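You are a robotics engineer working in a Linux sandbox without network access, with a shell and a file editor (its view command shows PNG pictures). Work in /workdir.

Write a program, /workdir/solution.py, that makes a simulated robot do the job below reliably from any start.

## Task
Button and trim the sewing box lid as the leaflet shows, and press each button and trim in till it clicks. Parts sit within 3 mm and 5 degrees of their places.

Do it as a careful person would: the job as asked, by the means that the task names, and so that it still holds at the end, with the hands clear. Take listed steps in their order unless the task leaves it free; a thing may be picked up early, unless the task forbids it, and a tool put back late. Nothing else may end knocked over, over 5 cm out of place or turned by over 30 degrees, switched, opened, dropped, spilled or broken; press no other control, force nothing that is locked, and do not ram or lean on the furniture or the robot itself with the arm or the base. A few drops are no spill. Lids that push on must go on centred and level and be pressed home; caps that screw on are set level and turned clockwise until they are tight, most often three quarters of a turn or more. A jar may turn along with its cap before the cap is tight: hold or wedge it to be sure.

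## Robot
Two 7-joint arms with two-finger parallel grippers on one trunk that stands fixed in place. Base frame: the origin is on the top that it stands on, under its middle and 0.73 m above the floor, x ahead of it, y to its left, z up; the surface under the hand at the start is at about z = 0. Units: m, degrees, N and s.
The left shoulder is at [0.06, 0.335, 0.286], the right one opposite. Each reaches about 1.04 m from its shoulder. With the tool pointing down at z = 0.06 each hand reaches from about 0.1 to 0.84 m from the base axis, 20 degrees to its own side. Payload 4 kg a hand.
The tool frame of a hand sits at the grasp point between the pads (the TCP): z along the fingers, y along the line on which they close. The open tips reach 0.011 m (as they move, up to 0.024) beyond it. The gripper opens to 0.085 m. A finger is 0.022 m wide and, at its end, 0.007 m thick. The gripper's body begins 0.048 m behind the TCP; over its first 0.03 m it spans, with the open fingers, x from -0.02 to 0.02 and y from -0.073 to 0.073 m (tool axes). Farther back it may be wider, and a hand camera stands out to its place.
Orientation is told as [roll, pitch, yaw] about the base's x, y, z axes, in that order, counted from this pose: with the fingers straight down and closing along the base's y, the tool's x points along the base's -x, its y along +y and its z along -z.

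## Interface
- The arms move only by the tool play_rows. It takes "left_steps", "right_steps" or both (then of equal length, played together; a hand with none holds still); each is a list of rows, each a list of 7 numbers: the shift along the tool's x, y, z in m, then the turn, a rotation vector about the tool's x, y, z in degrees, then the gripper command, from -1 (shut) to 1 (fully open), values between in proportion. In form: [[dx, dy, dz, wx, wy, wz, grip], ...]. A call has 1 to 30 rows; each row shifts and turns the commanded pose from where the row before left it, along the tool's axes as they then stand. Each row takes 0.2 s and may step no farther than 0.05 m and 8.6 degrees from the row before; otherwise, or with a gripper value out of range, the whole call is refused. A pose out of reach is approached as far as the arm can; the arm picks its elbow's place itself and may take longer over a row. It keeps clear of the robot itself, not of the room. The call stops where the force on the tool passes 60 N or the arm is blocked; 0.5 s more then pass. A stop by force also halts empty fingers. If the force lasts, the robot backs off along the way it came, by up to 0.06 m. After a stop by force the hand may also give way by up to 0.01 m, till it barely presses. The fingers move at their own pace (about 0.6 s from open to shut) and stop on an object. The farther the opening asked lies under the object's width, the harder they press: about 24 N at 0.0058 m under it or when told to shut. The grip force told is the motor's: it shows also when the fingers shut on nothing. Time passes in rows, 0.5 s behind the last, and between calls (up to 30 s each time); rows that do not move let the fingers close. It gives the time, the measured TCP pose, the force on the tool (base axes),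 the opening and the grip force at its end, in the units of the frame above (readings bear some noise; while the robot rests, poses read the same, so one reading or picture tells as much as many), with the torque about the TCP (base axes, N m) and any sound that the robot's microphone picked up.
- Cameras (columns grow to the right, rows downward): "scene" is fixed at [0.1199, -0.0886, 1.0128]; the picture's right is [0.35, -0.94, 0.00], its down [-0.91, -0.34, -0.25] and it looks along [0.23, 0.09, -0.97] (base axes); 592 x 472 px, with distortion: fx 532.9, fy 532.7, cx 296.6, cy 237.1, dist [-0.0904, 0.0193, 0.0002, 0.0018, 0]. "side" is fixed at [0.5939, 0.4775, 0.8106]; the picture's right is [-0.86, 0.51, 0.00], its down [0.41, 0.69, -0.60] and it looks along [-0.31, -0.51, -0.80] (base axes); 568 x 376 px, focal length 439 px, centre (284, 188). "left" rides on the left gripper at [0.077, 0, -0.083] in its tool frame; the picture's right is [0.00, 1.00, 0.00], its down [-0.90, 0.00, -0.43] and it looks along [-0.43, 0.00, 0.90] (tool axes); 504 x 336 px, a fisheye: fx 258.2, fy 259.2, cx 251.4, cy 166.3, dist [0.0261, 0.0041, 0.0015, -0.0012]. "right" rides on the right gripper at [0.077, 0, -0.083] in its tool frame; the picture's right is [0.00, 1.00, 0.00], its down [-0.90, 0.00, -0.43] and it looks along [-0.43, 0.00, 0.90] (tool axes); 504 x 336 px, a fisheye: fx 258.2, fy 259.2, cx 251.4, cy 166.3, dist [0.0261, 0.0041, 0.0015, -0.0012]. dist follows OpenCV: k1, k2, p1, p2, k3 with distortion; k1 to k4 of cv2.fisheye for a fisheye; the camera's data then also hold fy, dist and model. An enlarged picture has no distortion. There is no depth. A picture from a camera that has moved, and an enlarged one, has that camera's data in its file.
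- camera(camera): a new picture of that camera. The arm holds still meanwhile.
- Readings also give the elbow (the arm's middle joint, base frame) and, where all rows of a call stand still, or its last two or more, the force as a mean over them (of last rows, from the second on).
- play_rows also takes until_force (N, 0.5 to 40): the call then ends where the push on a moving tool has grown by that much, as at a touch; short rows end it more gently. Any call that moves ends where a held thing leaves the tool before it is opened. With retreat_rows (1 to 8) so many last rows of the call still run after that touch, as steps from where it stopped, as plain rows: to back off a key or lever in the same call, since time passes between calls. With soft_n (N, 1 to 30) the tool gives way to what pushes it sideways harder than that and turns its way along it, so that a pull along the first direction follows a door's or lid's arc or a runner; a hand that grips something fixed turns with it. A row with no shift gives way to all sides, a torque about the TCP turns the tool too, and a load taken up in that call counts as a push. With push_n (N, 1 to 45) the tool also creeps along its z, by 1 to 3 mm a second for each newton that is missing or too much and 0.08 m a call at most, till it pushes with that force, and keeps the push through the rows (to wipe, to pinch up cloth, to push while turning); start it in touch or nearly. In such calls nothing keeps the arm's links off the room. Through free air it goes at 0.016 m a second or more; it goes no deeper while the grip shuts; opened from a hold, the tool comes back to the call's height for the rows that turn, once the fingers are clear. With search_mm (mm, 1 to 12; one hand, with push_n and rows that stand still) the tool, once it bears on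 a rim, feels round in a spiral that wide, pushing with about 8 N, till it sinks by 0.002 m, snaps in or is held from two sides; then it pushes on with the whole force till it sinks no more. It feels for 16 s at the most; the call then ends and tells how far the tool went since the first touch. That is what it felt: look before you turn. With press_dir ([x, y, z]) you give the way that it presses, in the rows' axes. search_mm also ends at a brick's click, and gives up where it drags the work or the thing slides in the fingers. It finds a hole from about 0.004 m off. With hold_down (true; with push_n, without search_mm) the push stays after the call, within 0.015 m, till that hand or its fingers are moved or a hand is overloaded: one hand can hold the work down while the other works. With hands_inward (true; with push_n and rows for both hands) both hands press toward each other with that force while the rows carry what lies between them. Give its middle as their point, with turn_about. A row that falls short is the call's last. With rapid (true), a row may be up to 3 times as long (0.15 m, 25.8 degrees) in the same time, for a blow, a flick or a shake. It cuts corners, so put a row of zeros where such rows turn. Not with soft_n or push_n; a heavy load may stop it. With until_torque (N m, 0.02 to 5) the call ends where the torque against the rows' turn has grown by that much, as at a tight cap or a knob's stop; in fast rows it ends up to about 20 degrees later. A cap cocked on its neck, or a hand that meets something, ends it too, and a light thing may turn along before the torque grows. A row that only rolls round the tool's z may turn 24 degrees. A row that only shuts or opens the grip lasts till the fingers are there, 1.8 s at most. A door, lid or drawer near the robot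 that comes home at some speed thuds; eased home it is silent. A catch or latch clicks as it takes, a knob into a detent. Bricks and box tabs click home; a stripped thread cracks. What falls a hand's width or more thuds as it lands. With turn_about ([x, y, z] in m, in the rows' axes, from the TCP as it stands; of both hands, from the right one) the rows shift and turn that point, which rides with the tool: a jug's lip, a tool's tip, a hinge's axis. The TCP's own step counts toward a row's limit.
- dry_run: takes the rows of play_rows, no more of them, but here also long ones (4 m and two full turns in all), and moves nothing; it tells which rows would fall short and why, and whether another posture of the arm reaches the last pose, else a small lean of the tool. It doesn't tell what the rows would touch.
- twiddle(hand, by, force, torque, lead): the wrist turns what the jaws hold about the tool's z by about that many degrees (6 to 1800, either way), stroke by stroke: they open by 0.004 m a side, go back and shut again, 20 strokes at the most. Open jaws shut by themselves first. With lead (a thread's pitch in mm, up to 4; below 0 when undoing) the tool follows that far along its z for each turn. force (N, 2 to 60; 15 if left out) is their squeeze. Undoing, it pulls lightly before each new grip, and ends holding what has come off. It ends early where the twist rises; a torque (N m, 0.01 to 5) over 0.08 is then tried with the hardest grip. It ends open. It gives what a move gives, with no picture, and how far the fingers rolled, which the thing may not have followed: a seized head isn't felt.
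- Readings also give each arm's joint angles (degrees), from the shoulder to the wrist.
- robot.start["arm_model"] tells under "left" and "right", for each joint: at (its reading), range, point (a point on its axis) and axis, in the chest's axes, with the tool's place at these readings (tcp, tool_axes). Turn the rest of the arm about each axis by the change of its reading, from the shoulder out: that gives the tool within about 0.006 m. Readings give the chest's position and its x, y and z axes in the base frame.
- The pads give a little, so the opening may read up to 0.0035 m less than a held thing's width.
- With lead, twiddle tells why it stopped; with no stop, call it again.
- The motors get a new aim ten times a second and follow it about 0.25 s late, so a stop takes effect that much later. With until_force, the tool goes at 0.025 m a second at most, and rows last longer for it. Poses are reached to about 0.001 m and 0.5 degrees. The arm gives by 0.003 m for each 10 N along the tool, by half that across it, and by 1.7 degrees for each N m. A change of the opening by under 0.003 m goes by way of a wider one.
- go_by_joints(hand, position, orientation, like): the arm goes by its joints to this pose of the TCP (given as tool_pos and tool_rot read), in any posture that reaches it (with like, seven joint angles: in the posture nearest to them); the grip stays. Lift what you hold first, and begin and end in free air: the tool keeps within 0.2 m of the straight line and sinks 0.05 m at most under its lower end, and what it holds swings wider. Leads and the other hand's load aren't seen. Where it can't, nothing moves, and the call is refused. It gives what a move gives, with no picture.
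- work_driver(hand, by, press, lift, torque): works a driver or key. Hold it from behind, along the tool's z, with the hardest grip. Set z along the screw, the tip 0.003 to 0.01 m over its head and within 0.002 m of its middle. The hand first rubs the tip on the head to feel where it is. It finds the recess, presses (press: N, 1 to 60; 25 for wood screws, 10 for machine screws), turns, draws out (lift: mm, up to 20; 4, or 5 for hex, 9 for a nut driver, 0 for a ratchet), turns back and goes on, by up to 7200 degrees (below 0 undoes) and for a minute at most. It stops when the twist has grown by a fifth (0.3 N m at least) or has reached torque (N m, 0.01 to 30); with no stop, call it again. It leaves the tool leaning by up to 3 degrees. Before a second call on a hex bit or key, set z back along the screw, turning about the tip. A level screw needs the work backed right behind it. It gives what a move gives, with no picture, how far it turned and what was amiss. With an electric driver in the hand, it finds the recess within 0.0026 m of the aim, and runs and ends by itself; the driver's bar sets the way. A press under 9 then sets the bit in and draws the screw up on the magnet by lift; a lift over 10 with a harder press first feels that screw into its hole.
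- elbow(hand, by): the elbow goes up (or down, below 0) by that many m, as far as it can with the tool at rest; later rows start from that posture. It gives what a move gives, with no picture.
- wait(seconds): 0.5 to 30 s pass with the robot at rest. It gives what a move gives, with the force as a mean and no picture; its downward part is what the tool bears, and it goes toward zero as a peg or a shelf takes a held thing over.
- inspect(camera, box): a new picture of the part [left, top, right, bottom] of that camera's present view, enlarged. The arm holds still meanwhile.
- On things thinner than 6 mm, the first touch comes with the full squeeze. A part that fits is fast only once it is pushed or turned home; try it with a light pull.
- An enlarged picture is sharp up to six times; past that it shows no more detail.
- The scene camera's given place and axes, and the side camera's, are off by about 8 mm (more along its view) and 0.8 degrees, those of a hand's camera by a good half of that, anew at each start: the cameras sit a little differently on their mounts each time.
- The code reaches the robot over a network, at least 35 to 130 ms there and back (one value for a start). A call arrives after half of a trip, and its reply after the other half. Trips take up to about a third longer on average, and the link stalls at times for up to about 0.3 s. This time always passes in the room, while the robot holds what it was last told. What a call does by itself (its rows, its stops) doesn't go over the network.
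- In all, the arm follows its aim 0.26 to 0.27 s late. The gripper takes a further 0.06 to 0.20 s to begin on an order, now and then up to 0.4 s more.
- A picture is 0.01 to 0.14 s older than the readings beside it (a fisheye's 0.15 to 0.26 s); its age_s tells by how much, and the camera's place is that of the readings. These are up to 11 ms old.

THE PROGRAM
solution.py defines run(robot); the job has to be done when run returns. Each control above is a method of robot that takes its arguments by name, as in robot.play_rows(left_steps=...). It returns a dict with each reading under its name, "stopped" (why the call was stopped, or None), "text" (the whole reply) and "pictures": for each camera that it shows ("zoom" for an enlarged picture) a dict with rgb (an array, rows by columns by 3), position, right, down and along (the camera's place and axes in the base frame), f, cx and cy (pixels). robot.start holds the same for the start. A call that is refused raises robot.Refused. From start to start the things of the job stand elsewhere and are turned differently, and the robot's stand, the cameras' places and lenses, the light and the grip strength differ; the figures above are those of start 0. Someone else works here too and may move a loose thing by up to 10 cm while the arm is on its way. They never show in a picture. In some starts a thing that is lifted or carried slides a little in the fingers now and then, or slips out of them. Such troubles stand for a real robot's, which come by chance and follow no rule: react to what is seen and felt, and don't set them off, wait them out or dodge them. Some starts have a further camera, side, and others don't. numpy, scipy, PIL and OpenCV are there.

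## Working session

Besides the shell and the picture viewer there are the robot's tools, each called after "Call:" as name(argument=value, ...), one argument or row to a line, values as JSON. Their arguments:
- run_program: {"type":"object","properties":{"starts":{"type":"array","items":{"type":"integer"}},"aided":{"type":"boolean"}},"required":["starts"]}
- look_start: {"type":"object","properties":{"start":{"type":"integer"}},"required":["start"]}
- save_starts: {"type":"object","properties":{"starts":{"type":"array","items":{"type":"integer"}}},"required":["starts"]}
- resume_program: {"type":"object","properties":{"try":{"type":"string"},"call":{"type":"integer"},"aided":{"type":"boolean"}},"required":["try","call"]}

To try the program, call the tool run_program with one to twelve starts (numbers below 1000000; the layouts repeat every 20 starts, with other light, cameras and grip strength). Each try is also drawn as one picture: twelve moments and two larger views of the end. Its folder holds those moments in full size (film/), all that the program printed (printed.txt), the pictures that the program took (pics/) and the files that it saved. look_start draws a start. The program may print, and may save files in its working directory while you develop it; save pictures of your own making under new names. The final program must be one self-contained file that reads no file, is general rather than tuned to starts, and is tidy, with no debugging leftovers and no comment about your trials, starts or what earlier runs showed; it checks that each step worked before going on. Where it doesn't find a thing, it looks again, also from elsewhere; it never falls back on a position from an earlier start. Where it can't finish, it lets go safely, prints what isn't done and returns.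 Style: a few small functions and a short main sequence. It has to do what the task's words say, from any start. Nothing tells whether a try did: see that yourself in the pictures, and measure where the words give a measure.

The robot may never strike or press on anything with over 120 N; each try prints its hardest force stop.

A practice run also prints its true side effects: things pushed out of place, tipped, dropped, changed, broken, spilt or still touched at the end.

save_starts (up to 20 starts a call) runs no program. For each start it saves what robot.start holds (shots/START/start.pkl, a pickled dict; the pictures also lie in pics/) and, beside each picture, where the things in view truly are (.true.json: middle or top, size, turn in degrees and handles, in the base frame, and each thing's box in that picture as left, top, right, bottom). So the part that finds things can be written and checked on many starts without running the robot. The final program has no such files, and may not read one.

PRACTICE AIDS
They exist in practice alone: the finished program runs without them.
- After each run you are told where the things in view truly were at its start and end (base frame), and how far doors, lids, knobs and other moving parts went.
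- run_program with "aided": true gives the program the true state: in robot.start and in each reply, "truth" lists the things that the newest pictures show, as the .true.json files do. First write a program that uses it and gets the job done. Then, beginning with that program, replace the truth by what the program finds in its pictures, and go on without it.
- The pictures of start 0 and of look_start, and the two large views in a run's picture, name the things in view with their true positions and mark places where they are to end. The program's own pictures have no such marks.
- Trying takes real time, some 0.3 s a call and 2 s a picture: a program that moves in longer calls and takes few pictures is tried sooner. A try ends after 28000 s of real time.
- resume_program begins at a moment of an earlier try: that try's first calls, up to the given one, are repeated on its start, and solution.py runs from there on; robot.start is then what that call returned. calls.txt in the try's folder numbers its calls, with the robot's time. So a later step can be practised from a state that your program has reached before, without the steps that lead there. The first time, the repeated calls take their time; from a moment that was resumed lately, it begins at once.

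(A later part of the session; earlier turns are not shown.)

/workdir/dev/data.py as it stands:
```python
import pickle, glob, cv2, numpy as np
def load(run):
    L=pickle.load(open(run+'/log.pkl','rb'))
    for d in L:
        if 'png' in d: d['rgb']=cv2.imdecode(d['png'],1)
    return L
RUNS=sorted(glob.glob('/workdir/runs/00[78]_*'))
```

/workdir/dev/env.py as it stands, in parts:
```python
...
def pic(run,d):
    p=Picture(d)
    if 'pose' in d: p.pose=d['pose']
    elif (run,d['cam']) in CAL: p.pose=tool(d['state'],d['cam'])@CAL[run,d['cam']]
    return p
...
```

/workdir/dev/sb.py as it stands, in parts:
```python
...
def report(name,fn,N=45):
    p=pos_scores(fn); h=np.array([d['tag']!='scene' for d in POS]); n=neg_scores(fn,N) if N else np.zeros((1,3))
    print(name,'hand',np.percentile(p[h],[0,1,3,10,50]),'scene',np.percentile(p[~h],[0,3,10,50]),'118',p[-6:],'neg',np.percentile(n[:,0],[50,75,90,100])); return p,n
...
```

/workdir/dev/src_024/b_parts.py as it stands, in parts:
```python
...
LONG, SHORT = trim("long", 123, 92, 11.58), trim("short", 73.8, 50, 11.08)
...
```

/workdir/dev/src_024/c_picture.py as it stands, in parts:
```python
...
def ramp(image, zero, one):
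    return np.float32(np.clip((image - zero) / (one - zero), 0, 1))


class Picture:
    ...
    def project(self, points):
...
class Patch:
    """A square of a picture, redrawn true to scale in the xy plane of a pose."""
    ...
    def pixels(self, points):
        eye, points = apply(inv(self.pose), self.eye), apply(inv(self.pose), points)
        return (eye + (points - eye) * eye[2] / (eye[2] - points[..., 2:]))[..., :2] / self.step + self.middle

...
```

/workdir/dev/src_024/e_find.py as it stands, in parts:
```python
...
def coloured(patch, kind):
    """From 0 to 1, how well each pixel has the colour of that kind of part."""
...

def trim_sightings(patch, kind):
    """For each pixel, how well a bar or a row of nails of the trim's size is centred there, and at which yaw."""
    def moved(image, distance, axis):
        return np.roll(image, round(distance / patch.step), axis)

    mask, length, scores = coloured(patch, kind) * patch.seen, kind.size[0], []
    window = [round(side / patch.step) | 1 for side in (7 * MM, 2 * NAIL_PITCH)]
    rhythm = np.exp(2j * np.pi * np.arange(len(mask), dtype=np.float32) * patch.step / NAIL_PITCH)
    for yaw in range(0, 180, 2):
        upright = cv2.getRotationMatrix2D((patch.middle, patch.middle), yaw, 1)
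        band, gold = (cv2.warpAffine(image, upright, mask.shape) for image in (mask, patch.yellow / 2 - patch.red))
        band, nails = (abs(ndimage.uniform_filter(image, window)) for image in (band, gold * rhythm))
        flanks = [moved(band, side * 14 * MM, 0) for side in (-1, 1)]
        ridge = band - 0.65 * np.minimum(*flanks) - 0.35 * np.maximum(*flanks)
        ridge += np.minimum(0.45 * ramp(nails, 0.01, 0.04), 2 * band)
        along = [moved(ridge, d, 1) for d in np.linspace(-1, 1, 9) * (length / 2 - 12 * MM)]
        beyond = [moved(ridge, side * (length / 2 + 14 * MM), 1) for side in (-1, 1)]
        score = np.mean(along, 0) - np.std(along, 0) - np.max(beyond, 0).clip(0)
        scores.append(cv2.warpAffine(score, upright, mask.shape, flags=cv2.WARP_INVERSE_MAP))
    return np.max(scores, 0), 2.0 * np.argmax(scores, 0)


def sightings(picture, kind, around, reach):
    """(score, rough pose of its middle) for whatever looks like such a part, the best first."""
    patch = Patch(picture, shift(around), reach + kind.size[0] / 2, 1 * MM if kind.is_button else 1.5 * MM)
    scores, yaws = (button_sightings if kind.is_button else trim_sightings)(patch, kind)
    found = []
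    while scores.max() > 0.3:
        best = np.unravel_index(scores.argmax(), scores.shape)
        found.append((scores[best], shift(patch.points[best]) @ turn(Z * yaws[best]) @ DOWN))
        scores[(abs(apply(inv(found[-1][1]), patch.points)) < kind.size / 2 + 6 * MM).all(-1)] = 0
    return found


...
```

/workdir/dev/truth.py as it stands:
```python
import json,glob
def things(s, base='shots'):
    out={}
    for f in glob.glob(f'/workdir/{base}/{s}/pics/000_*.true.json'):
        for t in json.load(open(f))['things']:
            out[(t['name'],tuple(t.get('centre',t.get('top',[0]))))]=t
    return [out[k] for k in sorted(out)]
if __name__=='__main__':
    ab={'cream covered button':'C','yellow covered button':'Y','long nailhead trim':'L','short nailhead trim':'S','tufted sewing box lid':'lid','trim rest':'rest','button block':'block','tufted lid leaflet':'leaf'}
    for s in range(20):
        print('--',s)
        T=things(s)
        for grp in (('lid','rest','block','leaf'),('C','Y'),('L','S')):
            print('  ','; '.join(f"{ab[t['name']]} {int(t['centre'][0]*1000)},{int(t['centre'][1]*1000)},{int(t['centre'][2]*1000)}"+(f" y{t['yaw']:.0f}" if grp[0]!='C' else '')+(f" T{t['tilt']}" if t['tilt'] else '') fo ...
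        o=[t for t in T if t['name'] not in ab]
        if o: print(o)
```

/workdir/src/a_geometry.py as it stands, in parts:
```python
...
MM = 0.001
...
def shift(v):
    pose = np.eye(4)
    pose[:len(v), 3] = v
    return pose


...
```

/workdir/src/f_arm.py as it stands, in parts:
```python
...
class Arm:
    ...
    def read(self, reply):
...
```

```bash
cd /workdir && cat src/h_handle.py
```

```text
# ---------------------------------------------------------------- handling parts

MAX_LEAN = 22  # the most that a part may lean in the fingers when it is put in
LYING = 58  # the lean of a button that lies on its rim and the tip of its pin


def lean_of(hold):
    return angle(hold[:3, 2], Z)


def trim_holds(kind):
    ways = [(roll, 0, deep) for roll in range(0, 360, 90) for deep in (True, False)]
    ways += [(0, pitch, True) for pitch in (-19, -10, 10, 19)]
    for (roll, pitch, deep), spin, along in itertools.product(ways, (0, 180), range(-50, 51, 10)):
        width, height = kind.size[[2, 1] if roll % 180 else [1, 2]]
        depth = height / 2 - (2 + abs(pitch) / 7) * MM if deep else 4.5 * MM - height / 2
        middle = shift(TIP * Z) @ turn(Y * pitch) @ shift([along * MM, 0, -depth])
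        cost = (2.5 + abs(abs(along) - 40) / 80 if roll else abs(along) / 25) + abs(pitch) / 8 + 2 * (not deep)
        yield cost, middle @ turn(Z * spin) @ turn(X * roll) @ shift(Z * kind.size[2] / 2), width


def head_holds(kind):
    ways = [*itertools.product(range(-120, 121, 10), (4, 2.5)), (0, -1.5)]
    for (lean, depth), aside, spin in itertools.product(ways, (0, -6, 6), range(0, 360, 15)):
        hold = shift([aside * MM, 0, TIP - depth * MM]) @ turn(Y * lean) @ turn(Z * spin) @ shift(5 * MM * Z)
        yield abs(lean) / 50 + 2 * (abs(lean) > MAX_LEAN) + (4 - depth) / 4 + abs(aside) / 10, hold, kind.size[1]


def pin_holds(kind):
    for lean, depth, aside, spin in itertools.product(range(-90, 91, 10), (10, 8, 6, 4), (0, -6, 6), range(0, 360, 15)):
        hold = shift([aside * MM, 0, TIP - depth * MM]) @ turn(Y * lean) @ turn(Z * spin) @ DOWN @ shift(-kind.tips[0])
        if 2 * MM < apply(inv(hold), FINGERTIP)[:, 2].min() < 9 * MM:
            yield 2.5 + abs(lean) / 45 + abs(10 - abs(lean) / 20 - depth) / 5 + abs(aside) / 10, hold, 4 * MM


@cache
def holds(kind):
    """Ways to hold a part: (cost, its pose in the tool frame, its width between the fingers)."""
    return [*head_holds(kind), *pin_holds(kind)] if kind.is_button else [*trim_holds(kind)]


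def above(pose):
    """Where the hand waits before it goes down to the pose."""
    way = Z - pose[:3, 2]
    return shift(way / way[2] * max(95 * MM - pose[2, 3], 35 * MM)) @ pose


def hazard(bench, ground, pose, opening):
    """A cost for having the hand down at the pose; infinite where it does not fit."""
    def nears_lid(margin):
        return (fingers[:, 2] - lid_heights(bench.seats, apply(inv(bench.lid), fingers), margin)).min() < 0.5 * MM

    fingers, body = apply(pose, finger_points(opening)), apply(pose, HAND_BODY)
    if nears_lid(0.5 * MM) or body[:, 2].min() < 15 * MM:
        return np.inf
    free = min(clearance(fingers, bench.obstacles) + 5 * MM,
               clearance(np.vstack([body, apply(above(pose), HAND_BODY)]), bench.obstacles))
    if free < 6 * MM:
        return np.inf
    return nears_lid(3 * MM) + max(0, 20 * MM / free - 0.6) + ground.risk(np.vstack([fingers, body]))


def upright(pose):
    return shift(pose[:3, 3]) @ turn(Z * yaw_of(-pose[:, 0])) @ DOWN


def lookout(pose):
    """Where the hand's camera sees the seat past the part that is to go in at the pose."""
    return shift(42 * MM * Z) @ pose @ shift(25 * MM * Y)


def placings(bench, arm, kind, hold):
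    """(seat, tool pose) for the open seats that the arm reaches with a part held so."""
    for seat, spin in itertools.product(bench.open_seats(), range(0, 360, 90 if kind.is_button else 180)):
        pose = bench.lid @ seat.pose @ turn(Z * spin) @ inv(hold)
        waiting = lookout(pose)
        if seat.kind is kind and arm.effort(pose, waiting, upright(pose)) < np.inf and arm.room(waiting) > 0:
            yield seat, pose


def grasps(bench, kind, part, ground):
    """(cost, arm, tool pose, the part's width, opening) for the ways to pick the part up."""
    caution = 1 + min(bench.misses_at(part), 3)
    for (cost, hold, width), gap in itertools.product(holds(kind), (9 * MM, 5 * MM)):
        pose = part @ inv(hold)
        if angle(pose[:3, 2], -Z) > 56:
            continue
        cost += caution * hazard(bench, ground, pose, width + gap) + 3 * MM / gap + angle(pose[:3, 2], -Z) / 80
        for arm in bench.arms if cost < np.inf else ():
            effort = arm.effort(pose, above(pose)) / 400 + 0.5 * arm.is_parked
            if effort < np.inf:
                useless = lean_of(hold) < MAX_LEAN and not any(placings(bench, arm, kind, hold))
                yield cost + effort + 4 * useless, arm, pose, width, width + gap


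def fresh_tries(bench, part, options):
    """A few cheap options (cost, arm, pose, ...) that are unlike the misses so far; each is noted as a miss."""
    def likeness(pose, other):
        return np.exp(-(norm((pose - other)[:3, 3]) / (25 * MM)) ** 2 - (norm(rotvec(inv(other) @ pose)) / 40) ** 2)

    options = cheapest_first(options)
    for _ in options[:8]:
        _, arm, pose, *rest = min(options, key=lambda o: o[0] + sum(likeness(o[2], miss) for _, miss in bench.misses))
        bench.misses.append((part, pose))
        bench.other(arm).park()
        yield arm, pose, *rest


def follow(arms, kind, pose):
    """How well the part matches near the pose where it is thought to be, and its pose there."""
    middle = kind.middle(pose)
    outlines = [Outline(arm.zoom(middle, kind.size[0] / 2 + 20 * MM), kind, middle) for arm in arms]
    return refine(outlines, pose, (4, 3, 3, 2, 1.5, 1, 0.7, 0.5, 0.5))


def grip(arm, kind, part, width):
    arm.jaws(0)
    if abs(arm.width - width) > 3.5 * MM:
        arm.jaws(max(arm.width, width) + 6 * MM)
        raise Setback(f"the fingers did not get the {kind.name}")
    arm.kind, arm.hold = kind, inv(arm.pose) @ part
    arm.hold[1, 3] -= kind.middle(arm.hold)[1]


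def let_go(arm, gap):
    arm.jaws(arm.width + gap)
    arm.kind = None


def pick(bench, kind, part, ground):
    """Picks up the part; returns the arm that holds it, or None if no hand fits round it."""
    for arm, pose, width, opening in fresh_tries(bench, part, grasps(bench, kind, part, ground)):
        arm.jaws(opening)
        with suppress(Blocked):
            arm.travel(above(pose))
            arm.check_reach(pose)
            match, seen = follow([arm], kind, part)
            off = angle(kind.middle(seen) - arm.eye, kind.middle(part) - arm.eye)
            if match < kind.least_match / 2 or off > (1 if kind.is_button else 2):
                raise Setback(f"the {kind.name} is not where it was")
            arm.settle(pose, step=2.5 * MM, until_force=4)
            if norm((arm.pose - pose)[:3, 3]) > 3 * MM:
                raise Setback(f"the fingers met something on their way to the {kind.name}")
            grip(arm, kind, part, width)
            arm.rise()
            bench.misses.pop()
            return arm
    return None


def touches(spots, yaw, azimuth):
    """(cost, tool pose) for setting the shut fingertips on a spot, upright or leaning toward the azimuth."""
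    for lean, roll, aside in itertools.product((0, 20, 35, 50), range(0, 360, 90), (0, -6, 6)):
        attitude = swing(Z, slant(azimuth, lean)) @ turn(Z * (roll + (azimuth if lean else yaw))) @ DOWN
        points = apply(attitude, finger_points(0))
        lowest = points[points[:, 2] < points[:, 2].min() + 0.5 * MM]
        if np.ptp(lowest @ attitude[:3, 0]) >= abs(aside) * MM:
            for spot in spots:
                yield lean / 40 + abs(aside) / 20, shift(spot - lowest.mean(0)) @ attitude @ shift(aside * MM * X)


def drags(bench, kind, part, ground):
    """(cost, arm, the part's new pose, tool pose) for drawing it into the open under the fingertips."""
    spine = kind.middle(part) + np.outer(np.unique(np.linspace(*kind.tips[[0, -1], 0], 5)), part[:3, 0])
    crest = spine + Z * (apply(part, kind.body)[:, 2].max() - spine[:, 2].max())
    core, margin = ((spine[:, None] * [1, 1, 0] + rings([(r, 5)], 12)).reshape(-1, 3) for r in (5, 25))
    shares, square = np.linspace(0, 1, 5), yaw_of(bench.lid[:, 0])
    for azimuth in square + np.arange(0, 360, 15):
        way = (40 * MM + kind.size[0] / 5) * heading(azimuth)
        cost = sum(ground.risk(core + way * share) for share in shares) + ground.risk(margin + way) / 2
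        cost += 1 - unit(way) @ unit((part - bench.lid)[:3, 3]) * (norm((part - bench.lid)[:3, 3]) < 0.2)
        cost += max(0, 4 - clearance(np.vstack([spine, spine + 0.15 * Z]) + way, bench.obstacles) / (15 * MM))
        for strain, start in touches(crest, square, azimuth):
            risk = np.mean([hazard(bench, ground, shift(way * share) @ start, 0) for share in shares[::2]])
            for arm in bench.arms if risk < np.inf else ():
                effort = arm.effort(start, above(start), shift(way) @ start) / 400 + 0.5 * arm.is_parked
                yield (cost + strain + risk + effort) / 2, arm, shift(way) @ part, start


def drag(bench, kind, part, ground):
    """Draws a part out of a tight place with a light press; returns where it should then be."""
    for arm, goal, start in fresh_tries(bench, part, drags(bench, kind, part, ground)):
        arm.jaws(0)
        with suppress(Blocked):
            arm.travel(above(start))
            arm.check_reach(start)
            arm.settle(shift(-3 * MM * Z) @ start, step=2.5 * MM, until_force=2)
            arm.line(goal @ inv(part) @ arm.pose, step=2 * MM, push_n=3, press_dir=(-start[2, :3]).tolist())
            arm.rise()
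            return kind.middle(goal)
    bench.misses.append((part, part))
    raise Setback(f"the {kind.name} cannot be reached")


def resting_places(bench, arm, area, ground):
    """(cost, tool pose) for ways to lay the held part down with room to take it up again from behind."""
    kind, hold = arm.kind, arm.hold
    attitude = DOWN @ turn(-Y * np.clip(lean_of(hold) - LYING, -45, 45) * np.copysign(kind.is_button, hold[0, 2]))
    lowest = apply(attitude, np.vstack([finger_points(arm.width), apply(hold, kind.extremes)]))[:, 2].min()
    attitude = shift([*-kind.middle(attitude @ hold)[:2], 0.7 * MM - lowest]) @ attitude
    margin = rings([(r, r / 4) for r in range(0, 71, 10)], 24)
    for spot, yaw in itertools.product(area + grid(range(-75, 76, 25), range(-100, 101, 25), [0]), range(0, 360, 30)):
        pose = flat(*spot[:2], yaw) @ attitude
        again = (shift(spot + 14 * MM * Z) @ turn(Z * (yaw_of((pose @ hold)[:, 2]) + 180)) @ DOWN
                 @ turn(Y * 45) @ shift(-21 * MM * Z))
        effort = arm.effort(pose, above(pose), again, above(again)) / 400
        if effort < np.inf:
            under = apply(pose @ hold, np.linspace(kind.tips[0], kind.tips[-1], 3)) * [1, 1, 0]
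            crowding = ground.risk((under[:, None] + margin).reshape(-1, 3))
            crowding += max(0, 1.5 - clearance(apply(again, -WRIST * Z[None]), bench.obstacles) / 0.15)
            yield effort + crowding + sum(hazard(bench, ground, p, 32 * MM) for p in (pose, again)), pose


def lay_down(bench, arm):
    """Lays the held part on bare table, a button so that it can be taken by its head; returns where."""
    options = []
    for aside in (-0.08, 0.08, -0.24):
        area = np.array([bench.lid[0, 3] / 2, aside * arm.mirror[1, 1], 0])
        picture = arm.look(area, 0.17, Z, (0.38, 0.44))
        options += resting_places(bench, arm, area, Ground(picture, area)) if picture else []
        if any(cost < 1.6 for cost, _ in options):
            break
    for _, pose in cheapest_first(options)[:30]:
        with suppress(Blocked):
            arm.travel(above(pose))
            arm.check_reach(pose)
            arm.settle(pose, step=2.5 * MM, until_force=3)
            let_go(arm, 9 * MM)
            arm.line(above(pose), step=8 * MM)
            return apply(pose, TIP * Z)
    raise Setback("there is no bare place on the table")


def back(pose):
    return pose @ shift(-70 * MM * Z)


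def meetings(bench, giver, taker):
    """(cost, the giver's pose, the taker's hold, the part's width) for the ways to pass the part on."""
    kind = giver.kind
    straight = [(cost + 4 * (not any(placings(bench, taker, kind, hold))), hold, width)
                for cost, hold, width in holds(kind)
                if lean_of(hold) < 1 and (kind.is_button or abs((inv(hold) - inv(giver.hold))[0, 3]) > 37 * MM)]
    for lean, roll in itertools.product((45, 90), range(0, 360, 90)):
        give = shift([0.39, 0, 0.22]) @ turn(-X * lean * giver.mirror[1, 1]) @ DOWN @ turn(Z * roll) @ shift(-TIP * Z)
        for cost, hold, width in straight:
            take = give @ giver.hold @ inv(hold)
            cost += (giver.effort(give, back(give)) + taker.effort(take, back(take))) / 400
            cost += 2 * kind.is_button * abs(take[:, 1] @ give[:, 1])  # crossed jaws set a button straight
            yield cost + angle(take[:3, 2], give[:3, 2] * [1, -1, 1]) / 20, give, hold, width


def hand_over(bench, giver):
    """Passes a part that is held the wrong way round to the other hand, which it returns."""
    kind, taker = giver.kind, bench.other(giver)
    _, give, hold, width = min(meetings(bench, giver, taker), key=lambda meeting: meeting[0])
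    giver.travel(back(give))
    taker.jaws(width + 12 * MM)
    taker.travel(back(give @ giver.hold @ inv(hold)))
    giver.settle(give)
    expected = giver.pose @ giver.hold
    _, part = follow([giver, taker], kind, expected)
    if kind.is_button:
        part = shift(kind.middle(part) - kind.middle(expected)) @ expected
    if taker.settle(part @ inv(hold), step=3 * MM, until_force=4):
        taker.line(back(taker.pose))
        raise Setback("the hands touched")
    try:
        grip(taker, kind, part, width)
        let_go(giver, 14 * MM)
    finally:
        for arm in (giver, taker):
            arm.line(back(arm.pose), step=10 * MM)
    giver.park()
    return taker


def push_in(arm, pose):
    """Lowers the held part toward its seated pose, feeling round for the holes if need be; tells if it went in."""
    def is_in():
        return -3 * MM < (arm.pose - pose)[2, 3] < pin * (1 if arm.clicks > clicks else 0.7)

    pin, clicks = arm.kind.tips[0, 2], arm.clicks
    arm.settle(shift((pin + 9 * MM) * Z) @ pose, step=4 * MM, until_force=4)
    short = 7 * MM if arm.kind.is_button else -6 * MM  # the fingers stay out of the pad's dimples
    arm.line(shift(short * Z) @ pose, step=1.2 * MM, until_force=7)
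    if not is_in():
        arm.play([[0] * 6] * 2, push_n=8, search_mm=6, press_dir=(-pose[2, :3]).tolist())
    return is_in()


def insert(bench, arm):
    """Sets the held part's pins into the holes of an open seat, lets go and returns that seat."""
    def cost(placing):
        seat, pose = placing
        return tried.count(seat) + arm.effort(pose) / 2000 + norm(pose[:3, 3] - apply(other.mirror, SHOULDER))

    other, tried = bench.other(arm), []
    for attempt in range(3):
        if attempt:
            arm.rise()
            bench.measure_lid(other)
            other.park()
        for seat, pose in sorted(placings(bench, arm, arm.kind, arm.hold), key=cost)[:1]:
            tried.append(seat)
            arm.travel(lookout(pose))
            if (bench.sees_hole(arm, seat) or attempt) and push_in(arm, pose):
                let_go(arm, 9 * MM if arm.pose[2, 3] - TIP > PAD[2] else 4.5 * MM)
                arm.line(arm.pose @ shift(-26 * MM * Z), step=6 * MM)
                return seat
    raise Setback(f"the {arm.kind.name} does not go in")


def press_home(bench, arm, seat, clicks):
    """Presses on the part with shut fingers, in its middle and if need be over each pin, till one more has clicked."""
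    ridge = np.linspace(*apply(bench.lid, seat.holes[[0, -1]]), 11) + (seat.kind.size[2] + TIP) * Z
    tops = [shift(point - arm.pose[:3, 3]) @ upright(arm.pose) for point in ridge]
    tops = [top for top in tops if arm.effort(top) < np.inf] or [tops[5]]
    middle = min(tops, key=lambda top: norm(top[:3, 3] - ridge[5]))
    arm.jaws(0)
    for top, force in ((middle, 7), (tops[0], 7), (tops[-1], 7), (middle, 20)):
        arm.settle(shift(14 * MM * Z) @ top)
        arm.line(shift(-9 * MM * Z) @ top, step=1 * MM, until_force=force)
        proud = abs((arm.pose - top)[2, 3])
        arm.line(shift(14 * MM * Z) @ top)
        if bench.clicks > clicks or proud > 5 * MM:
            break
    arm.rise()
    was_home = bench.clicks == clicks and proud < 1 * MM
    seat.done = bench.clicks > clicks or was_home
    if not seat.done:
        raise Setback(f"the {seat.kind.name} has not clicked home")


def go_over(bench, seat):
    """Brings an empty hand over the seat and returns that arm."""
    _, hold, _ = cheapest_first(holds(seat.kind))[0]
    options = [(arm.effort(pose), arm, pose) for arm in bench.arms
               for target, pose in placings(bench, arm, seat.kind, hold) if target is seat]
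    for _, arm, pose in cheapest_first(options):
        with suppress(Blocked):
            bench.other(arm).park()
            arm.travel(above(pose))
            return arm
    raise Setback(f"the {seat.kind.name} cannot be reached")


def free_hands(bench):
    """Lifts the hands clear and lays down what they hold, if need be right where they are."""
    for arm in bench.arms:
        with suppress(Setback):
            arm.rise()
    for arm in bench.arms:
        with suppress(Setback):
            if arm.kind:
                bench.other(arm).park()
                lay_down(bench, arm)
        with suppress(Setback):
            if arm.kind:
                arm.line(shift(-Z * arm.pose[2, 3]) @ arm.pose, step=4 * MM, until_force=3)
                let_go(arm, 9 * MM)
        arm.rise()
```

```bash
cd /workdir && for d in runs/029_*; do echo == $d; grep -A1 "STRETCHER" $d/trace.txt | cut -c1-170; done; echo; sed -n 150,200p runs/029_start218/trace.txt | cut -c1-190
```

```text
== runs/029_start203
[772 1418s] STRETCHER cross
[775 1422s] examine SETBACK there is no long trim at that place
[775 1422s] STRETCHER side
[778 1426s] examine SETBACK there is no short trim at that place
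== runs/029_start206
[1326 2292s] STRETCHER cross
[1329 2296s] examine SETBACK there is no long trim at that place
[1329 2296s] STRETCHER side
[1332 2299s] examine SETBACK there is no short trim at that place
== runs/029_start209
[1788 3496s] STRETCHER cross
[1791 3500s] examine SETBACK there is no long trim at that place
[1791 3500s] STRETCHER side
[1794 3503s] examine SETBACK there is no short trim at that place
== runs/029_start211
[792 1511s] STRETCHER cross
[795 1515s] examine SETBACK there is no long trim at that place
[795 1515s] STRETCHER side
[798 1518s] examine SETBACK there is no short trim at that place
== runs/029_start213
[2027 3633s] STRETCHER cross
[2030 3637s] examine SETBACK there is no long trim at that place
[2030 3637s] STRETCHER side
[2033 3640s] examine SETBACK there is no short trim at that place
== runs/029_start215
[2015 3777s] STRETCHER cross
[2018 3781s] examine SETBACK there is no long trim at that place
[2018 3781s] STRETCHER side
[2029 3795s] fit_part short trim n3 match 0.02 [450.2 378.5   9.7] tilt 178.4 err [ 94.2 335.5 -17.3] true tilt 0
== runs/029_start218
[1324 2436s] STRETCHER cross
[1327 2440s] examine SETBACK there is no long trim at that place
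[1327 2440s] STRETCHER side
[1338 2453s] fit_part short trim n3 match 0.02 [450.4 277.9   9.5] tilt 179.0 err [ 92.4 334.9 -17.5] true tilt 0
== runs/029_start220
[2048 3668s] STRETCHER cross
[2051 3672s] examine SETBACK there is no long trim at that place
[2051 3672s] STRETCHER side
[2054 3675s] examine SETBACK there is no short trim at that place

[730 1398s] survey short trim [[382, -296], [379, 222], [369, 288], [396, -67], [325, -64], [583, -588], [432, 271], [452, 277]]
[741 1416s] fit_part short trim n3 match -0.05 [ 382.4 -287.5   31.2] tilt 93.1 err [-79.6 -87.5  -4.8] true tilt 102
[741 1416s] examine SETBACK what lies there is no loose short trim
[744 1424s] measure_lid [ 355. -175.] 88.49
[805 1536s] survey short trim [[470, -197]]
[808 1541s] examine SETBACK there is no short trim at that place
[811 1544s] measure_lid [ 355.1 -175.3] 88.50
[872 1655s] survey short trim [[470, -197], [533, -328], [327, -289], [315, -57], [379, 218], [366, 296], [583, -590], [396, -174], [432, 271]]
[875 1660s] examine SETBACK there is no short trim at that place
[878 1663s] examine SETBACK there is no short trim at that place
[881 1666s] measure_lid [ 355.1 -175.3] 88.57
[942 1777s] survey short trim [[327, -289], [315, -57], [464, -191], [379, 218], [366, 296], [396, -174], [583, -588], [533, -328], [273, -90], [381, -297], [449, 282], [432, 271]]
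[956 1794s] fit_part short trim n3 match -0.04 [ 369.7 -291.4   16.1] tilt 110.7 err [-92.3 -91.4 -19.9] true tilt 102
[956 1794s] examine SETBACK what lies there is no loose short trim
[973 1818s] fit_part short trim n3 match -0.05 [ 376.5 -294.8   23.6] tilt 151.4 err [-85.5 -94.8 -12.4] true tilt 102
[973 1818s] examine SETBACK what lies there is no loose short trim
[976 1826s] examine SETBACK there is no short trim at that place
[979 1829s] measure_lid [ 355.1 -175.1] 88.57
[1040 1940s] survey short trim [[379, 218], [327, -290], [315, -57], [396, -174], [583, -588], [369, 283], [470, -197], [384, -295], [449, 282], [533, -329], [432, 271]]
[1052 1955s] fit_part short trim n3 match -0.00 [377.1 228.1  10.1] tilt 177.0 err [ 19.1 285.1 -16.9] true tilt 0
[1052 1955s] examine SETBACK what lies there is no loose short trim
[1070 1985s] fit_part short trim n3 match -0.06 [ 329.7 -279.8   41.4] tilt 113.1 err [-132.3  -79.8    5.4] true tilt 102
[1070 1985s] examine SETBACK what lies there is no loose short trim
[1073 1997s] examine SETBACK there is no short trim at that place
[1092 2029s] fit_part short trim n3 match 0.02 [329.3 -61.1  41.9] tilt 167.3 err [-28.7  -4.1  14.9] true tilt 0
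[1092 2029s] examine SETBACK what lies there is no loose short trim
[1095 2040s] examine SETBACK there is no short trim at that place
[1098 2044s] measure_lid [ 354.7 -175. ] 88.65
[1159 2154s] survey short trim [[366, 296], [382, -297], [533, -329], [470, -197], [432, 273], [379, 218], [452, 283], [315, -57], [325, -289], [396, -174], [583, -590], [450, -194]]
[1171 2169s] fit_part short trim n3 match 0.01 [371.5 291.3  17.3] tilt 147.8 err [ 13.5 348.3  -9.7] true tilt 0
[1171 2169s] examine SETBACK what lies there is no loose short trim
[1183 2190s] fit_part short trim n3 match -0.06 [ 371.8 -291.9   19.5] tilt 151.1 err [-90.2 -91.9 -16.5] true tilt 102
[1183 2190s] examine SETBACK what lies there is no loose short trim
[1186 2198s] examine SETBACK there is no short trim at that place
[1189 2201s] examine SETBACK there is no short trim at that place
[1201 2216s] fit_part short trim n3 match 0.03 [450.7 278.    9.4] tilt 179.1 err [ 92.7 335.  -17.6] true tilt 0
[1201 2216s] examine SETBACK what lies there is no loose short trim
[1212 2234s] fit_part short trim n3 match -0.01 [373.8 228.4  20.2] tilt 141.1 err [ 15.8 285.4  -6.8] true tilt 0
[1212 2234s] examine SETBACK what lies there is no loose short trim
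[1226 2254s] fit_part short trim n3 match 0.01 [365.  279.3  16.6] tilt 140.4 err [  7.  336.3 -10.4] true tilt 0
[1226 2254s] examine SETBACK what lies there is no loose short trim
[1230 2267s] measure_lid [ 355.3 -175.4] 88.45
[1291 2374s] survey short trim [[327, -292], [396, -174], [583, -588], [381, -297], [533, -328], [366, 296], [470, -197], [314, -57], [379, 218], [432, 273], [452, 277], [448, -193]]
[1305 2391s] fit_part short trim n3 match -0.06 [ 369.3 -291.6   56.1] tilt 144.9 err [-92.7 -91.6  20.1] true tilt 102
[1305 2391s] examine SETBACK what lies there is no loose short trim
[1323 2425s] fit_part short trim n3 match -0.08 [ 403.9 -171.6   26.8] tilt 144.5 err [-58.1  28.4  -9.2] true tilt 102
[1323 2425s] examine SETBACK what lies there is no loose short trim
[1323 2425s] STEP FAILED SETBACK no further short trim could be fitted
[1324 2436s] STRETCHER cross
[1327 2440s] examine SETBACK there is no long trim at that place
[1327 2440s] STRETCHER side
```

```bash
cd /workdir; sed -n 120,150p runs/029_start218/trace.txt | cut -c1-170; python3 dev/v1.py 029_start218 805 812 2 600; cat dev/v1.py | head -30
```

```text
[585 1114s] fit_part short trim n3 match 0.19 [ 355.7 -464.4   16. ] tilt 2.5 err [-0.3  0.6 -1. ] true tilt 0
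[590 1124s] follow match 0.22 moved(tool) [-0.4  0.6  1.4] by 1.0 [ 355.3 -465.2   14.6] tilt 0.9 err [-0.7 -0.2 -2.4] true tilt 0
[594 1135s] pick right w 13.9 lean in hand 0 at [ 0.5 -0.  25.9] [ 355.8 -464.5  104.7] lean 0 yaw 180
[599 1149s] INJECTED HARD SETBACK short trim [ 457.5 -450.4    0. ]
[604 1156s] measure_lid [ 355.5 -175.6] 88.57
[618 1174s] fit_part short trim n3 match 0.15 [ 473.5 -484.1    7.1] tilt 90.9 err [ 0.5 -0.1  0.1] true tilt 90
[623 1186s] follow match 0.11 moved(tool) [-0.2  1.  -1.5] by 3.3 [ 473.2 -483.2    8.5] tilt 93.0 err [0.2 0.8 1.5] true tilt 90
[627 1197s]     right stop: in row 9 (right hand): the held th | heard None [ 497.6 -465.6   96.5] F [-0.2, -0.4, 0.6] w 0.0
[627 1197s] pick SETBACK the short trim slipped out of the fingers
[631 1203s] measure_lid [ 355.4 -175.3] 88.56
[642 1218s] fit_part short trim n3 match 0.16 [ 477.5 -479.3    6.7] tilt 90.7 err [ 0.5 -0.3 -0.3] true tilt 90
[647 1230s] follow match 0.11 moved(tool) [ 0.4  1.  -2.2] by 1.4 [ 476.6 -478.6    8.8] tilt 90.7 err [-0.4  0.4  1.8] true tilt 90
[651 1242s] pick right w 9.9 lean in hand 90 at [20.3 -5.  18.9] [ 492.4 -464.9  104.9] lean 0 yaw 32
[655 1263s]     right stop: in row 11 (right hand): force as w | heard None [ 474.3 -197.8   61.7] F [-1.0, -0.4, 1.7] w 0.0099
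[657 1266s] INJECTED HARD SETBACK short trim [ 455.2 -198.2    0. ]
[662 1272s] measure_lid [ 355.  -175.5] 88.63
[679 1291s] fit_part short trim n3 match 0.19 [ 355.6 -384.9   15.9] tilt 2.6 err [-0.4  0.1 -1.1] true tilt 0
[684 1306s] follow match 0.22 moved(tool) [-0.4  0.2  1.4] by 0.9 [ 355.2 -385.3   14.6] tilt 0.9 err [-0.8 -0.3 -2.4] true tilt 0
[687 1315s] pick right w 14.3 lean in hand 0 at [-0.1  0.  26.3] [ 355.5 -385.4  105.5] lean 0 yaw 180
[690 1320s] sees_hole True
[692 1327s]     right stop: in row 19 (right hand): force as w | heard snap [357.1 -57.   54.3] F [-1.3, 0.1, 0.3] w 0.0143
[692 1327s] push_in True off [-0.8  0.5  2. ] 11
[694 1330s] insert [118.   0.] [357.8 -57.8  80.1] lean 0 yaw 178
[699 1340s]     right stop: in row 19 (right hand): force as w | heard None [357.8 -57.6  60.2] F [-0.3, 0.1, 0.2] w 0.0001
[701 1343s] press_home DONE short trim 11
[704 1346s] measure_lid [ 355.2 -174.8] 88.49
[708 1351s] survey short trim [[379, 218], [384, -295], [387, -66], [583, -588], [369, 283], [432, 271], [452, 280]]
[722 1378s] fit_part short trim n3 match 0.01 [364.2 288.6  17.1] tilt 140.8 err [  6.2 345.6  -9.9] true tilt 0
[722 1378s] examine SETBACK what lies there is no loose short trim
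[726 1394s] measure_lid [ 355.4 -174.5] 88.52
[730 1398s] survey short trim [[382, -296], [379, 222], [369, 288], [396, -67], [325, -64], [583, -588], [432, 271], [452, 277]]
[(805, 'right'), (808, 'right'), (811, 'right')]
# python3 dev/v1.py RUN lo hi [cols h] -> dev/a.png
exec(open('/workdir/dev/env.py').read())
run,lo,hi=sys.argv[1],int(sys.argv[2]),int(sys.argv[3])
L=[d for d in load('/workdir/runs/'+run) if lo<=d['call']<=hi]
print([(d['call'],d['cam']) for d in L])
ims=[bgr(pic('',d).rgb) for d in L]
mont(ims,'/workdir/dev/a.png',int(sys.argv[4]) if len(sys.argv)>4 else 2,int(sys.argv[5]) if len(sys.argv)>5 else 450)
```

View /workdir/dev/a.png

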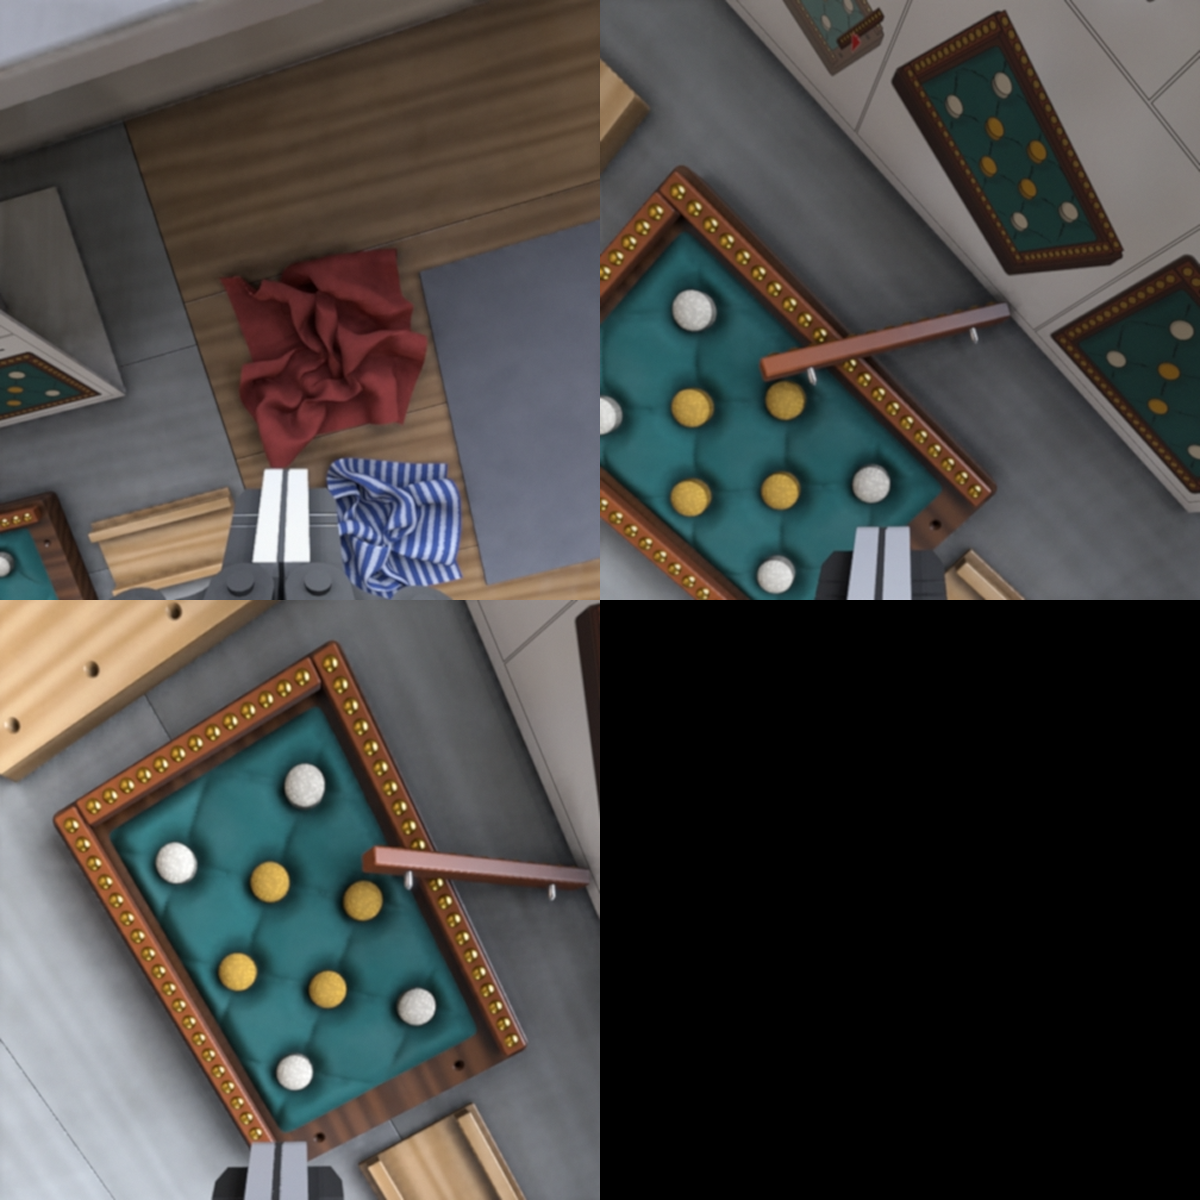

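```bash
cd /workdir && cat dev/env.py; cat dev/sb.py
```

```text
import sys, glob; sys.path.insert(0,'/workdir/dev')
for _f in sorted(glob.glob('/workdir/src/*.py')): exec(compile(open(_f).read(),_f,'exec'))
from data import *; from mont import mont
import truth as TR
np.set_printoptions(suppress=True,precision=2,linewidth=200)
def layout(run): return int(run.split('start')[-1])%20
def true_lid(run):
    t=[t for t in TR.things(layout(run)) if 'box lid' in t['name']][0]
    return flat(*t['centre'][:2],t['yaw'])
def bgr(a): return np.ascontiguousarray(a[...,::-1])
def tool(st,n):
    p=shift(st[n+'_tool_pos']); p[:3,:3]=Rotation.from_euler('xyz',st[n+'_tool_rot'],degrees=True).as_matrix(); return p@DOWN
import os
CAL=pickle.load(open('/workdir/dev/cal.pkl','rb')) if os.path.exists('/workdir/dev/cal.pkl') else {}
def pic(run,d):
    p=Picture(d)
    if 'pose' in d: p.pose=d['pose']
    elif (run,d['cam']) in CAL: p.pose=tool(d['state'],d['cam'])@CAL[run,d['cam']]
    return p
KIND={'yellow covered button':YELLOW,'cream covered button':CREAM,'long nailhead trim':LONG,'short nailhead trim':SHORT}

import json
def upic(run,n):
    d=json.load(open(f'/workdir/runs/{run}/pics/{n:03d}_zoom.json')); d['rgb']=bgr(cv2.imread(f'/workdir/runs/{run}/pics/{n:03d}_zoom.png')); return Picture(d)
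def upics(run): return sorted(int(f.split('/')[-1].split('_')[0]) for f in glob.glob(f'/workdir/runs/{run}/pics/*_zoom.png'))
exec(open('/workdir/dev/env.py').read())
POS,NEG=pickle.load(open('/workdir/dev/sb_trim.pkl','rb'))
def unpack(d):
    pa=Patch.__new__(Patch); pa.pose,pa.step,pa.middle,pa.eye,pa.seen=d['pose'],d['step'],d['middle'],d['eye'],d['seen']
    pa.light,pa.red,pa.yellow=np.float32(d['f']); pa.points=pa.place(np.dstack(np.meshgrid(*[np.arange(2*pa.middle+1)]*2))); return pa
KN={k.name:k for k in(LONG,SHORT)}
def pos_scores(fn):
    out=[]
    for d in POS:
        pa=unpack(d); y0=int(round(d['yaw']/2))*2; s=fn(pa,KN[d['kind']],range(y0-4,y0+5,2))
        q=apply(inv(flat(*pa.pose[:2,3],d['yaw'])),pa.points); out.append(s[(abs(q[...,0])<.02)&(abs(q[...,1])<(.009 if d['tag']=='scene' else .005))].max())
    return np.array(out)
def neg_scores(fn,N=45):
    out=[]
    for d in NEG[:N]:
        pa=unpack(d); s=fn(pa,SHORT,range(0,180,3))
        for t in d['T']:
            q=apply(inv(flat(*t['centre'][:2],t['yaw']+90*(t['size'][1]>t['size'][0]))),pa.points); s[(abs(q[...,0])<.13)&(abs(q[...,1])<.02)]=0
        s[pa.points[...,0]>.53]=0
        b=np.unravel_index(s.argmax(),s.shape); out.append((s[b],*pa.points[b][:2]))
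    return np.array(out)
def scorer(maskfn,lo=.65,hi=.35,wide=7,off=14):
    def fn(patch,kind,yaws):
        def moved(image, distance, axis): return np.roll(image, round(distance / patch.step), axis)
        mask, length, scores = np.float32(maskfn(patch) * patch.seen), kind.size[0], []
        for yaw in yaws:
            upright = cv2.getRotationMatrix2D((patch.middle, patch.middle), yaw, 1)
            band = cv2.blur(cv2.warpAffine(mask, upright, mask.shape), [round(s * MM / patch.step) | 1 for s in (24, wide)])
            flanks = [moved(band, side * off * MM, 0) for side in (-1, 1)]
            ridge = band - lo * np.minimum(*flanks) - hi * np.maximum(*flanks)
            along = [moved(ridge, d, 1) for d in np.linspace(-1, 1, 9) * (length / 2 - 12 * MM)]
            beyond = [moved(ridge, side * (length / 2 + 14 * MM), 1) for side in (-1, 1)]
            score = np.mean(along, 0) - np.std(along, 0) - np.max(beyond, 0).clip(0)
            scores.append(cv2.warpAffine(score, upright, mask.shape, flags=cv2.WARP_INVERSE_MAP))
        return np.max(scores,0)
    return fn
def report(name,fn,N=45):
    p=pos_scores(fn); h=np.array([d['tag']!='scene' for d in POS]); n=neg_scores(fn,N) if N else np.zeros((1,3))
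    print(name,'hand',np.percentile(p[h],[0,1,3,10,50]),'scene',np.percentile(p[~h],[0,3,10,50]),'118',p[-6:],'neg',np.percentile(n[:,0],[50,75,90,100])); return p,n
def show(idx,maskfn,p=None):
    I=[]
    for i in idx:
        pa=unpack(POS[i]); G=np.exp(pa.light-pa.red/2); im=np.uint8(np.clip(np.dstack([G/np.exp(pa.yellow),G,G*np.exp(pa.red)]),0,255)); m=cv2.cvtColor(np.uint8(maskfn(pa).clip(0,1)*255),cv2.COLOR_GRAY2BGR)
        R=cv2.getRotationMatrix2D((pa.middle,pa.middle),POS[i]['yaw'],1); R[:,2]+=np.array([105,27])-pa.middle
        I.append(cv2.putText(np.vstack([cv2.warpAffine(a,R,(210,54)) for a in(im,m)]),f"{i} {POS[i]['tag'][:2]} T{POS[i]['tilt']} {p[i] if p is not None else 0:.2f}",(1,106),0,.35,(0,255,0)))
    cv2.imwrite('/workdir/dev/a.png',np.vstack([np.hstack(I[i:i+6]) for i in range(0,len(I),6)]))
```

```bash
cd /workdir && cat > dev/t218.py <<'EOF'
exec(open('/workdir/dev/env.py').read())
L=[d for d in load('/workdir/runs/029_start218') if 704<=d['call']<=1330]
P=np.array([.462,-.2,.02]); I=[]
for d in L:
    p=pic('',d); px=p.project(P)
    if (px>80).all() and (px<np.array(p.rgb.shape[1::-1])-80).all() and len(I)<8 and d['call'] in (704,706,707,808,811,875,976,878):
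        pa=Patch(p,shift(P),.11,1.5*MM); s,y=trim_sightings(pa,SHORT)
        q=pa.points-P; m=(abs(q[...,0])<.03)&(abs(q[...,1])<.02)
        print(d['call'],d['cam'],round(float(s[m].max()),2),p.cast)
        pa=Patch(p,shift(P),.11,.8*MM)
        G=np.exp(pa.light-pa.red/2); im=np.uint8(np.clip(np.dstack([G/np.exp(pa.yellow),G,G*np.exp(pa.red)]),0,255)); mk=cv2.cvtColor(np.uint8(coloured(pa,SHORT)*255),cv2.COLOR_GRAY2BGR)
        I.append(np.vstack([im,mk]))
        if d['call']==808:
            for x in range(-60,80,15):
                px=pa.pixels(np.array([.462+x*MM,-.2,.036+0.007-x*MM*.22])).round().astype(int); print(x,pa.light[px[1],px[0]].round(2),pa.red[px[1],px[0]].round(2),pa.yellow[px[1],px[0]].round(2))
cv2.imwrite('/workdir/dev/a.png',np.hstack(I[:5]))
EOF
python3 dev/t218.py
```

```text
704 right 0.64 [ 0.   -0.02 -0.03]
706 scene 0.55 [ 0.    0.01 -0.01]
707 scene 0.55 [ 0.    0.01 -0.02]
808 right 0.51 [ 0.   -0.01 -0.02]
-60 4.13 -0.63 -0.03
-45 4.04 -0.68 -0.04
-30 4.08 0.5 0.38
-15 3.31 0.39 0.25
0 4.09 0.47 0.24
15 4.71 0.28 0.03
30 4.14 -0.02 -0.01
45 4.13 -0.01 0.01
60 4.48 0.05 0.02
75 4.83 0.05 0.03
811 right 0.61 [ 0.   -0.02 -0.03]
875 right 0.5 [ 0.   -0.01 -0.02]
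976 right 0.56 [ 0.   -0.01 -0.02]
```

View /workdir/dev/a.png

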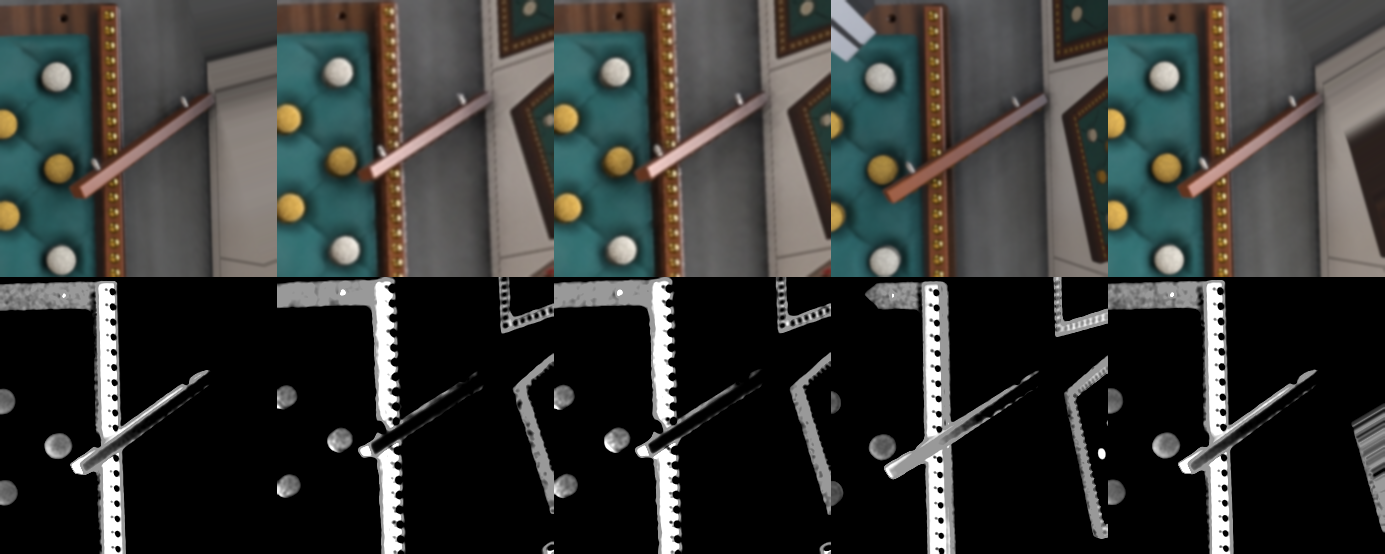

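```bash
cd /workdir && cat > dev/t218b.py <<'EOF'
exec(open('/workdir/dev/sb.py').read())
L=[d for d in load('/workdir/runs/029_start218') if d['call'] in (704,706,808,811)]
P=np.array([.462,-.2,.02])
for d,(a,b) in zip(L,[((90,187),(208,102)),((100,170),(208,100)),((75,188),(210,102)),((90,185),(208,102))]):
    p=pic('',d); pa=Patch(p,shift(P),.11,.8*MM)
    print(d['call'],[(round(float(pa.red[y,x]),2),round(float(pa.yellow[y,x]),2)) for x,y in np.linspace(a,b,6).round().astype(int)])
EOF
python3 dev/t218b.py
```

```text
704 [(0.29, 0.07), (0.26, 0.05), (0.22, 0.03), (0.2, 0.01), (0.2, 0.01), (0.17, -0.01)]
706 [(0.17, 0.03), (0.16, 0.01), (0.15, 0.01), (0.16, 0.01), (0.15, 0.01), (0.13, -0.01)]
808 [(0.47, 0.25), (0.41, 0.15), (0.36, 0.09), (0.26, 0.02), (0.18, -0.01), (0.08, -0.05)]
811 [(0.28, 0.07), (0.24, 0.04), (0.21, 0.02), (0.19, 0.01), (0.2, 0.01), (0.16, -0.01)]
```

```bash
cd /workdir && cat > dev/t218c.py <<'EOF'
exec(open('/workdir/dev/sb.py').read())
import inspect,time
src=open('/workdir/src/e_find.py').read()
body=src[src.index('def trim_sightings'):src.index('def sightings')].replace('def trim_sightings(patch, kind)','def ts(patch, kind, yaws)').replace('range(0, 180, 2)','yaws')
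exec(body)
old=coloured
def mk(g0,g1,k,a,b):
    def f(patch,kind):
        vivid = ramp(patch.red + patch.yellow / 2, 0.5, 0.72)
        under_glare = 0.6 * ramp(patch.red - patch.yellow *k, g0, g1)
        return np.maximum(vivid, under_glare) * ramp(patch.yellow - patch.red / 3, a, b)
    return f
L=[d for d in load('/workdir/runs/029_start218') if d['call'] in (704,706,808,811)]
P=np.array([.462,-.2,.02])
for name,f in (('old',old),('a',mk(.15,.23,.5,-.11,-.05)),('b',mk(.09,.17,.7,-.12,-.06)),('c',mk(.11,.19,.55,-.12,-.06))):
    coloured=f
    fn=lambda pa,k,y: ts(pa,k,y)[0]
    print(name,[round(float(fn(Patch(pic('',d),shift(P),.13,1.5*MM),SHORT,range(138,152,2)).max()),2) for d in L])
    report(name,fn)
EOF
time python3 dev/t218c.py
```

```text
old [0.36, 0.17, 0.18, 0.33]
old hand [0.36 0.45 0.47 0.58 1.1 ] scene [0.05 0.55 0.73 0.93] 118 [0.6  0.65 0.56 0.56 0.45 0.49] neg [0.29 0.34 0.38 0.52]
a [0.37, 0.16, 0.3, 0.35]
a hand [0.34 0.45 0.47 0.58 1.1 ] scene [0.05 0.55 0.73 0.93] 118 [0.6  0.65 0.56 0.56 0.45 0.49] neg [0.29 0.36 0.38 0.52]
b [0.38, 0.31, 0.35, 0.37]
b hand [0.32 0.4  0.45 0.56 1.06] scene [0.07 0.54 0.71 0.91] 118 [0.6  0.65 0.54 0.56 0.44 0.5 ] neg [0.36 0.41 0.46 0.51]
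c [0.38, 0.24, 0.35, 0.37]
c hand [0.33 0.41 0.45 0.57 1.07] scene [0.07 0.55 0.72 0.93] 118 [0.59 0.66 0.53 0.58 0.44 0.52] neg [0.36 0.41 0.46 0.51]
real	1m29.362s
user	1m31.794s
sys	0m1.329s
```

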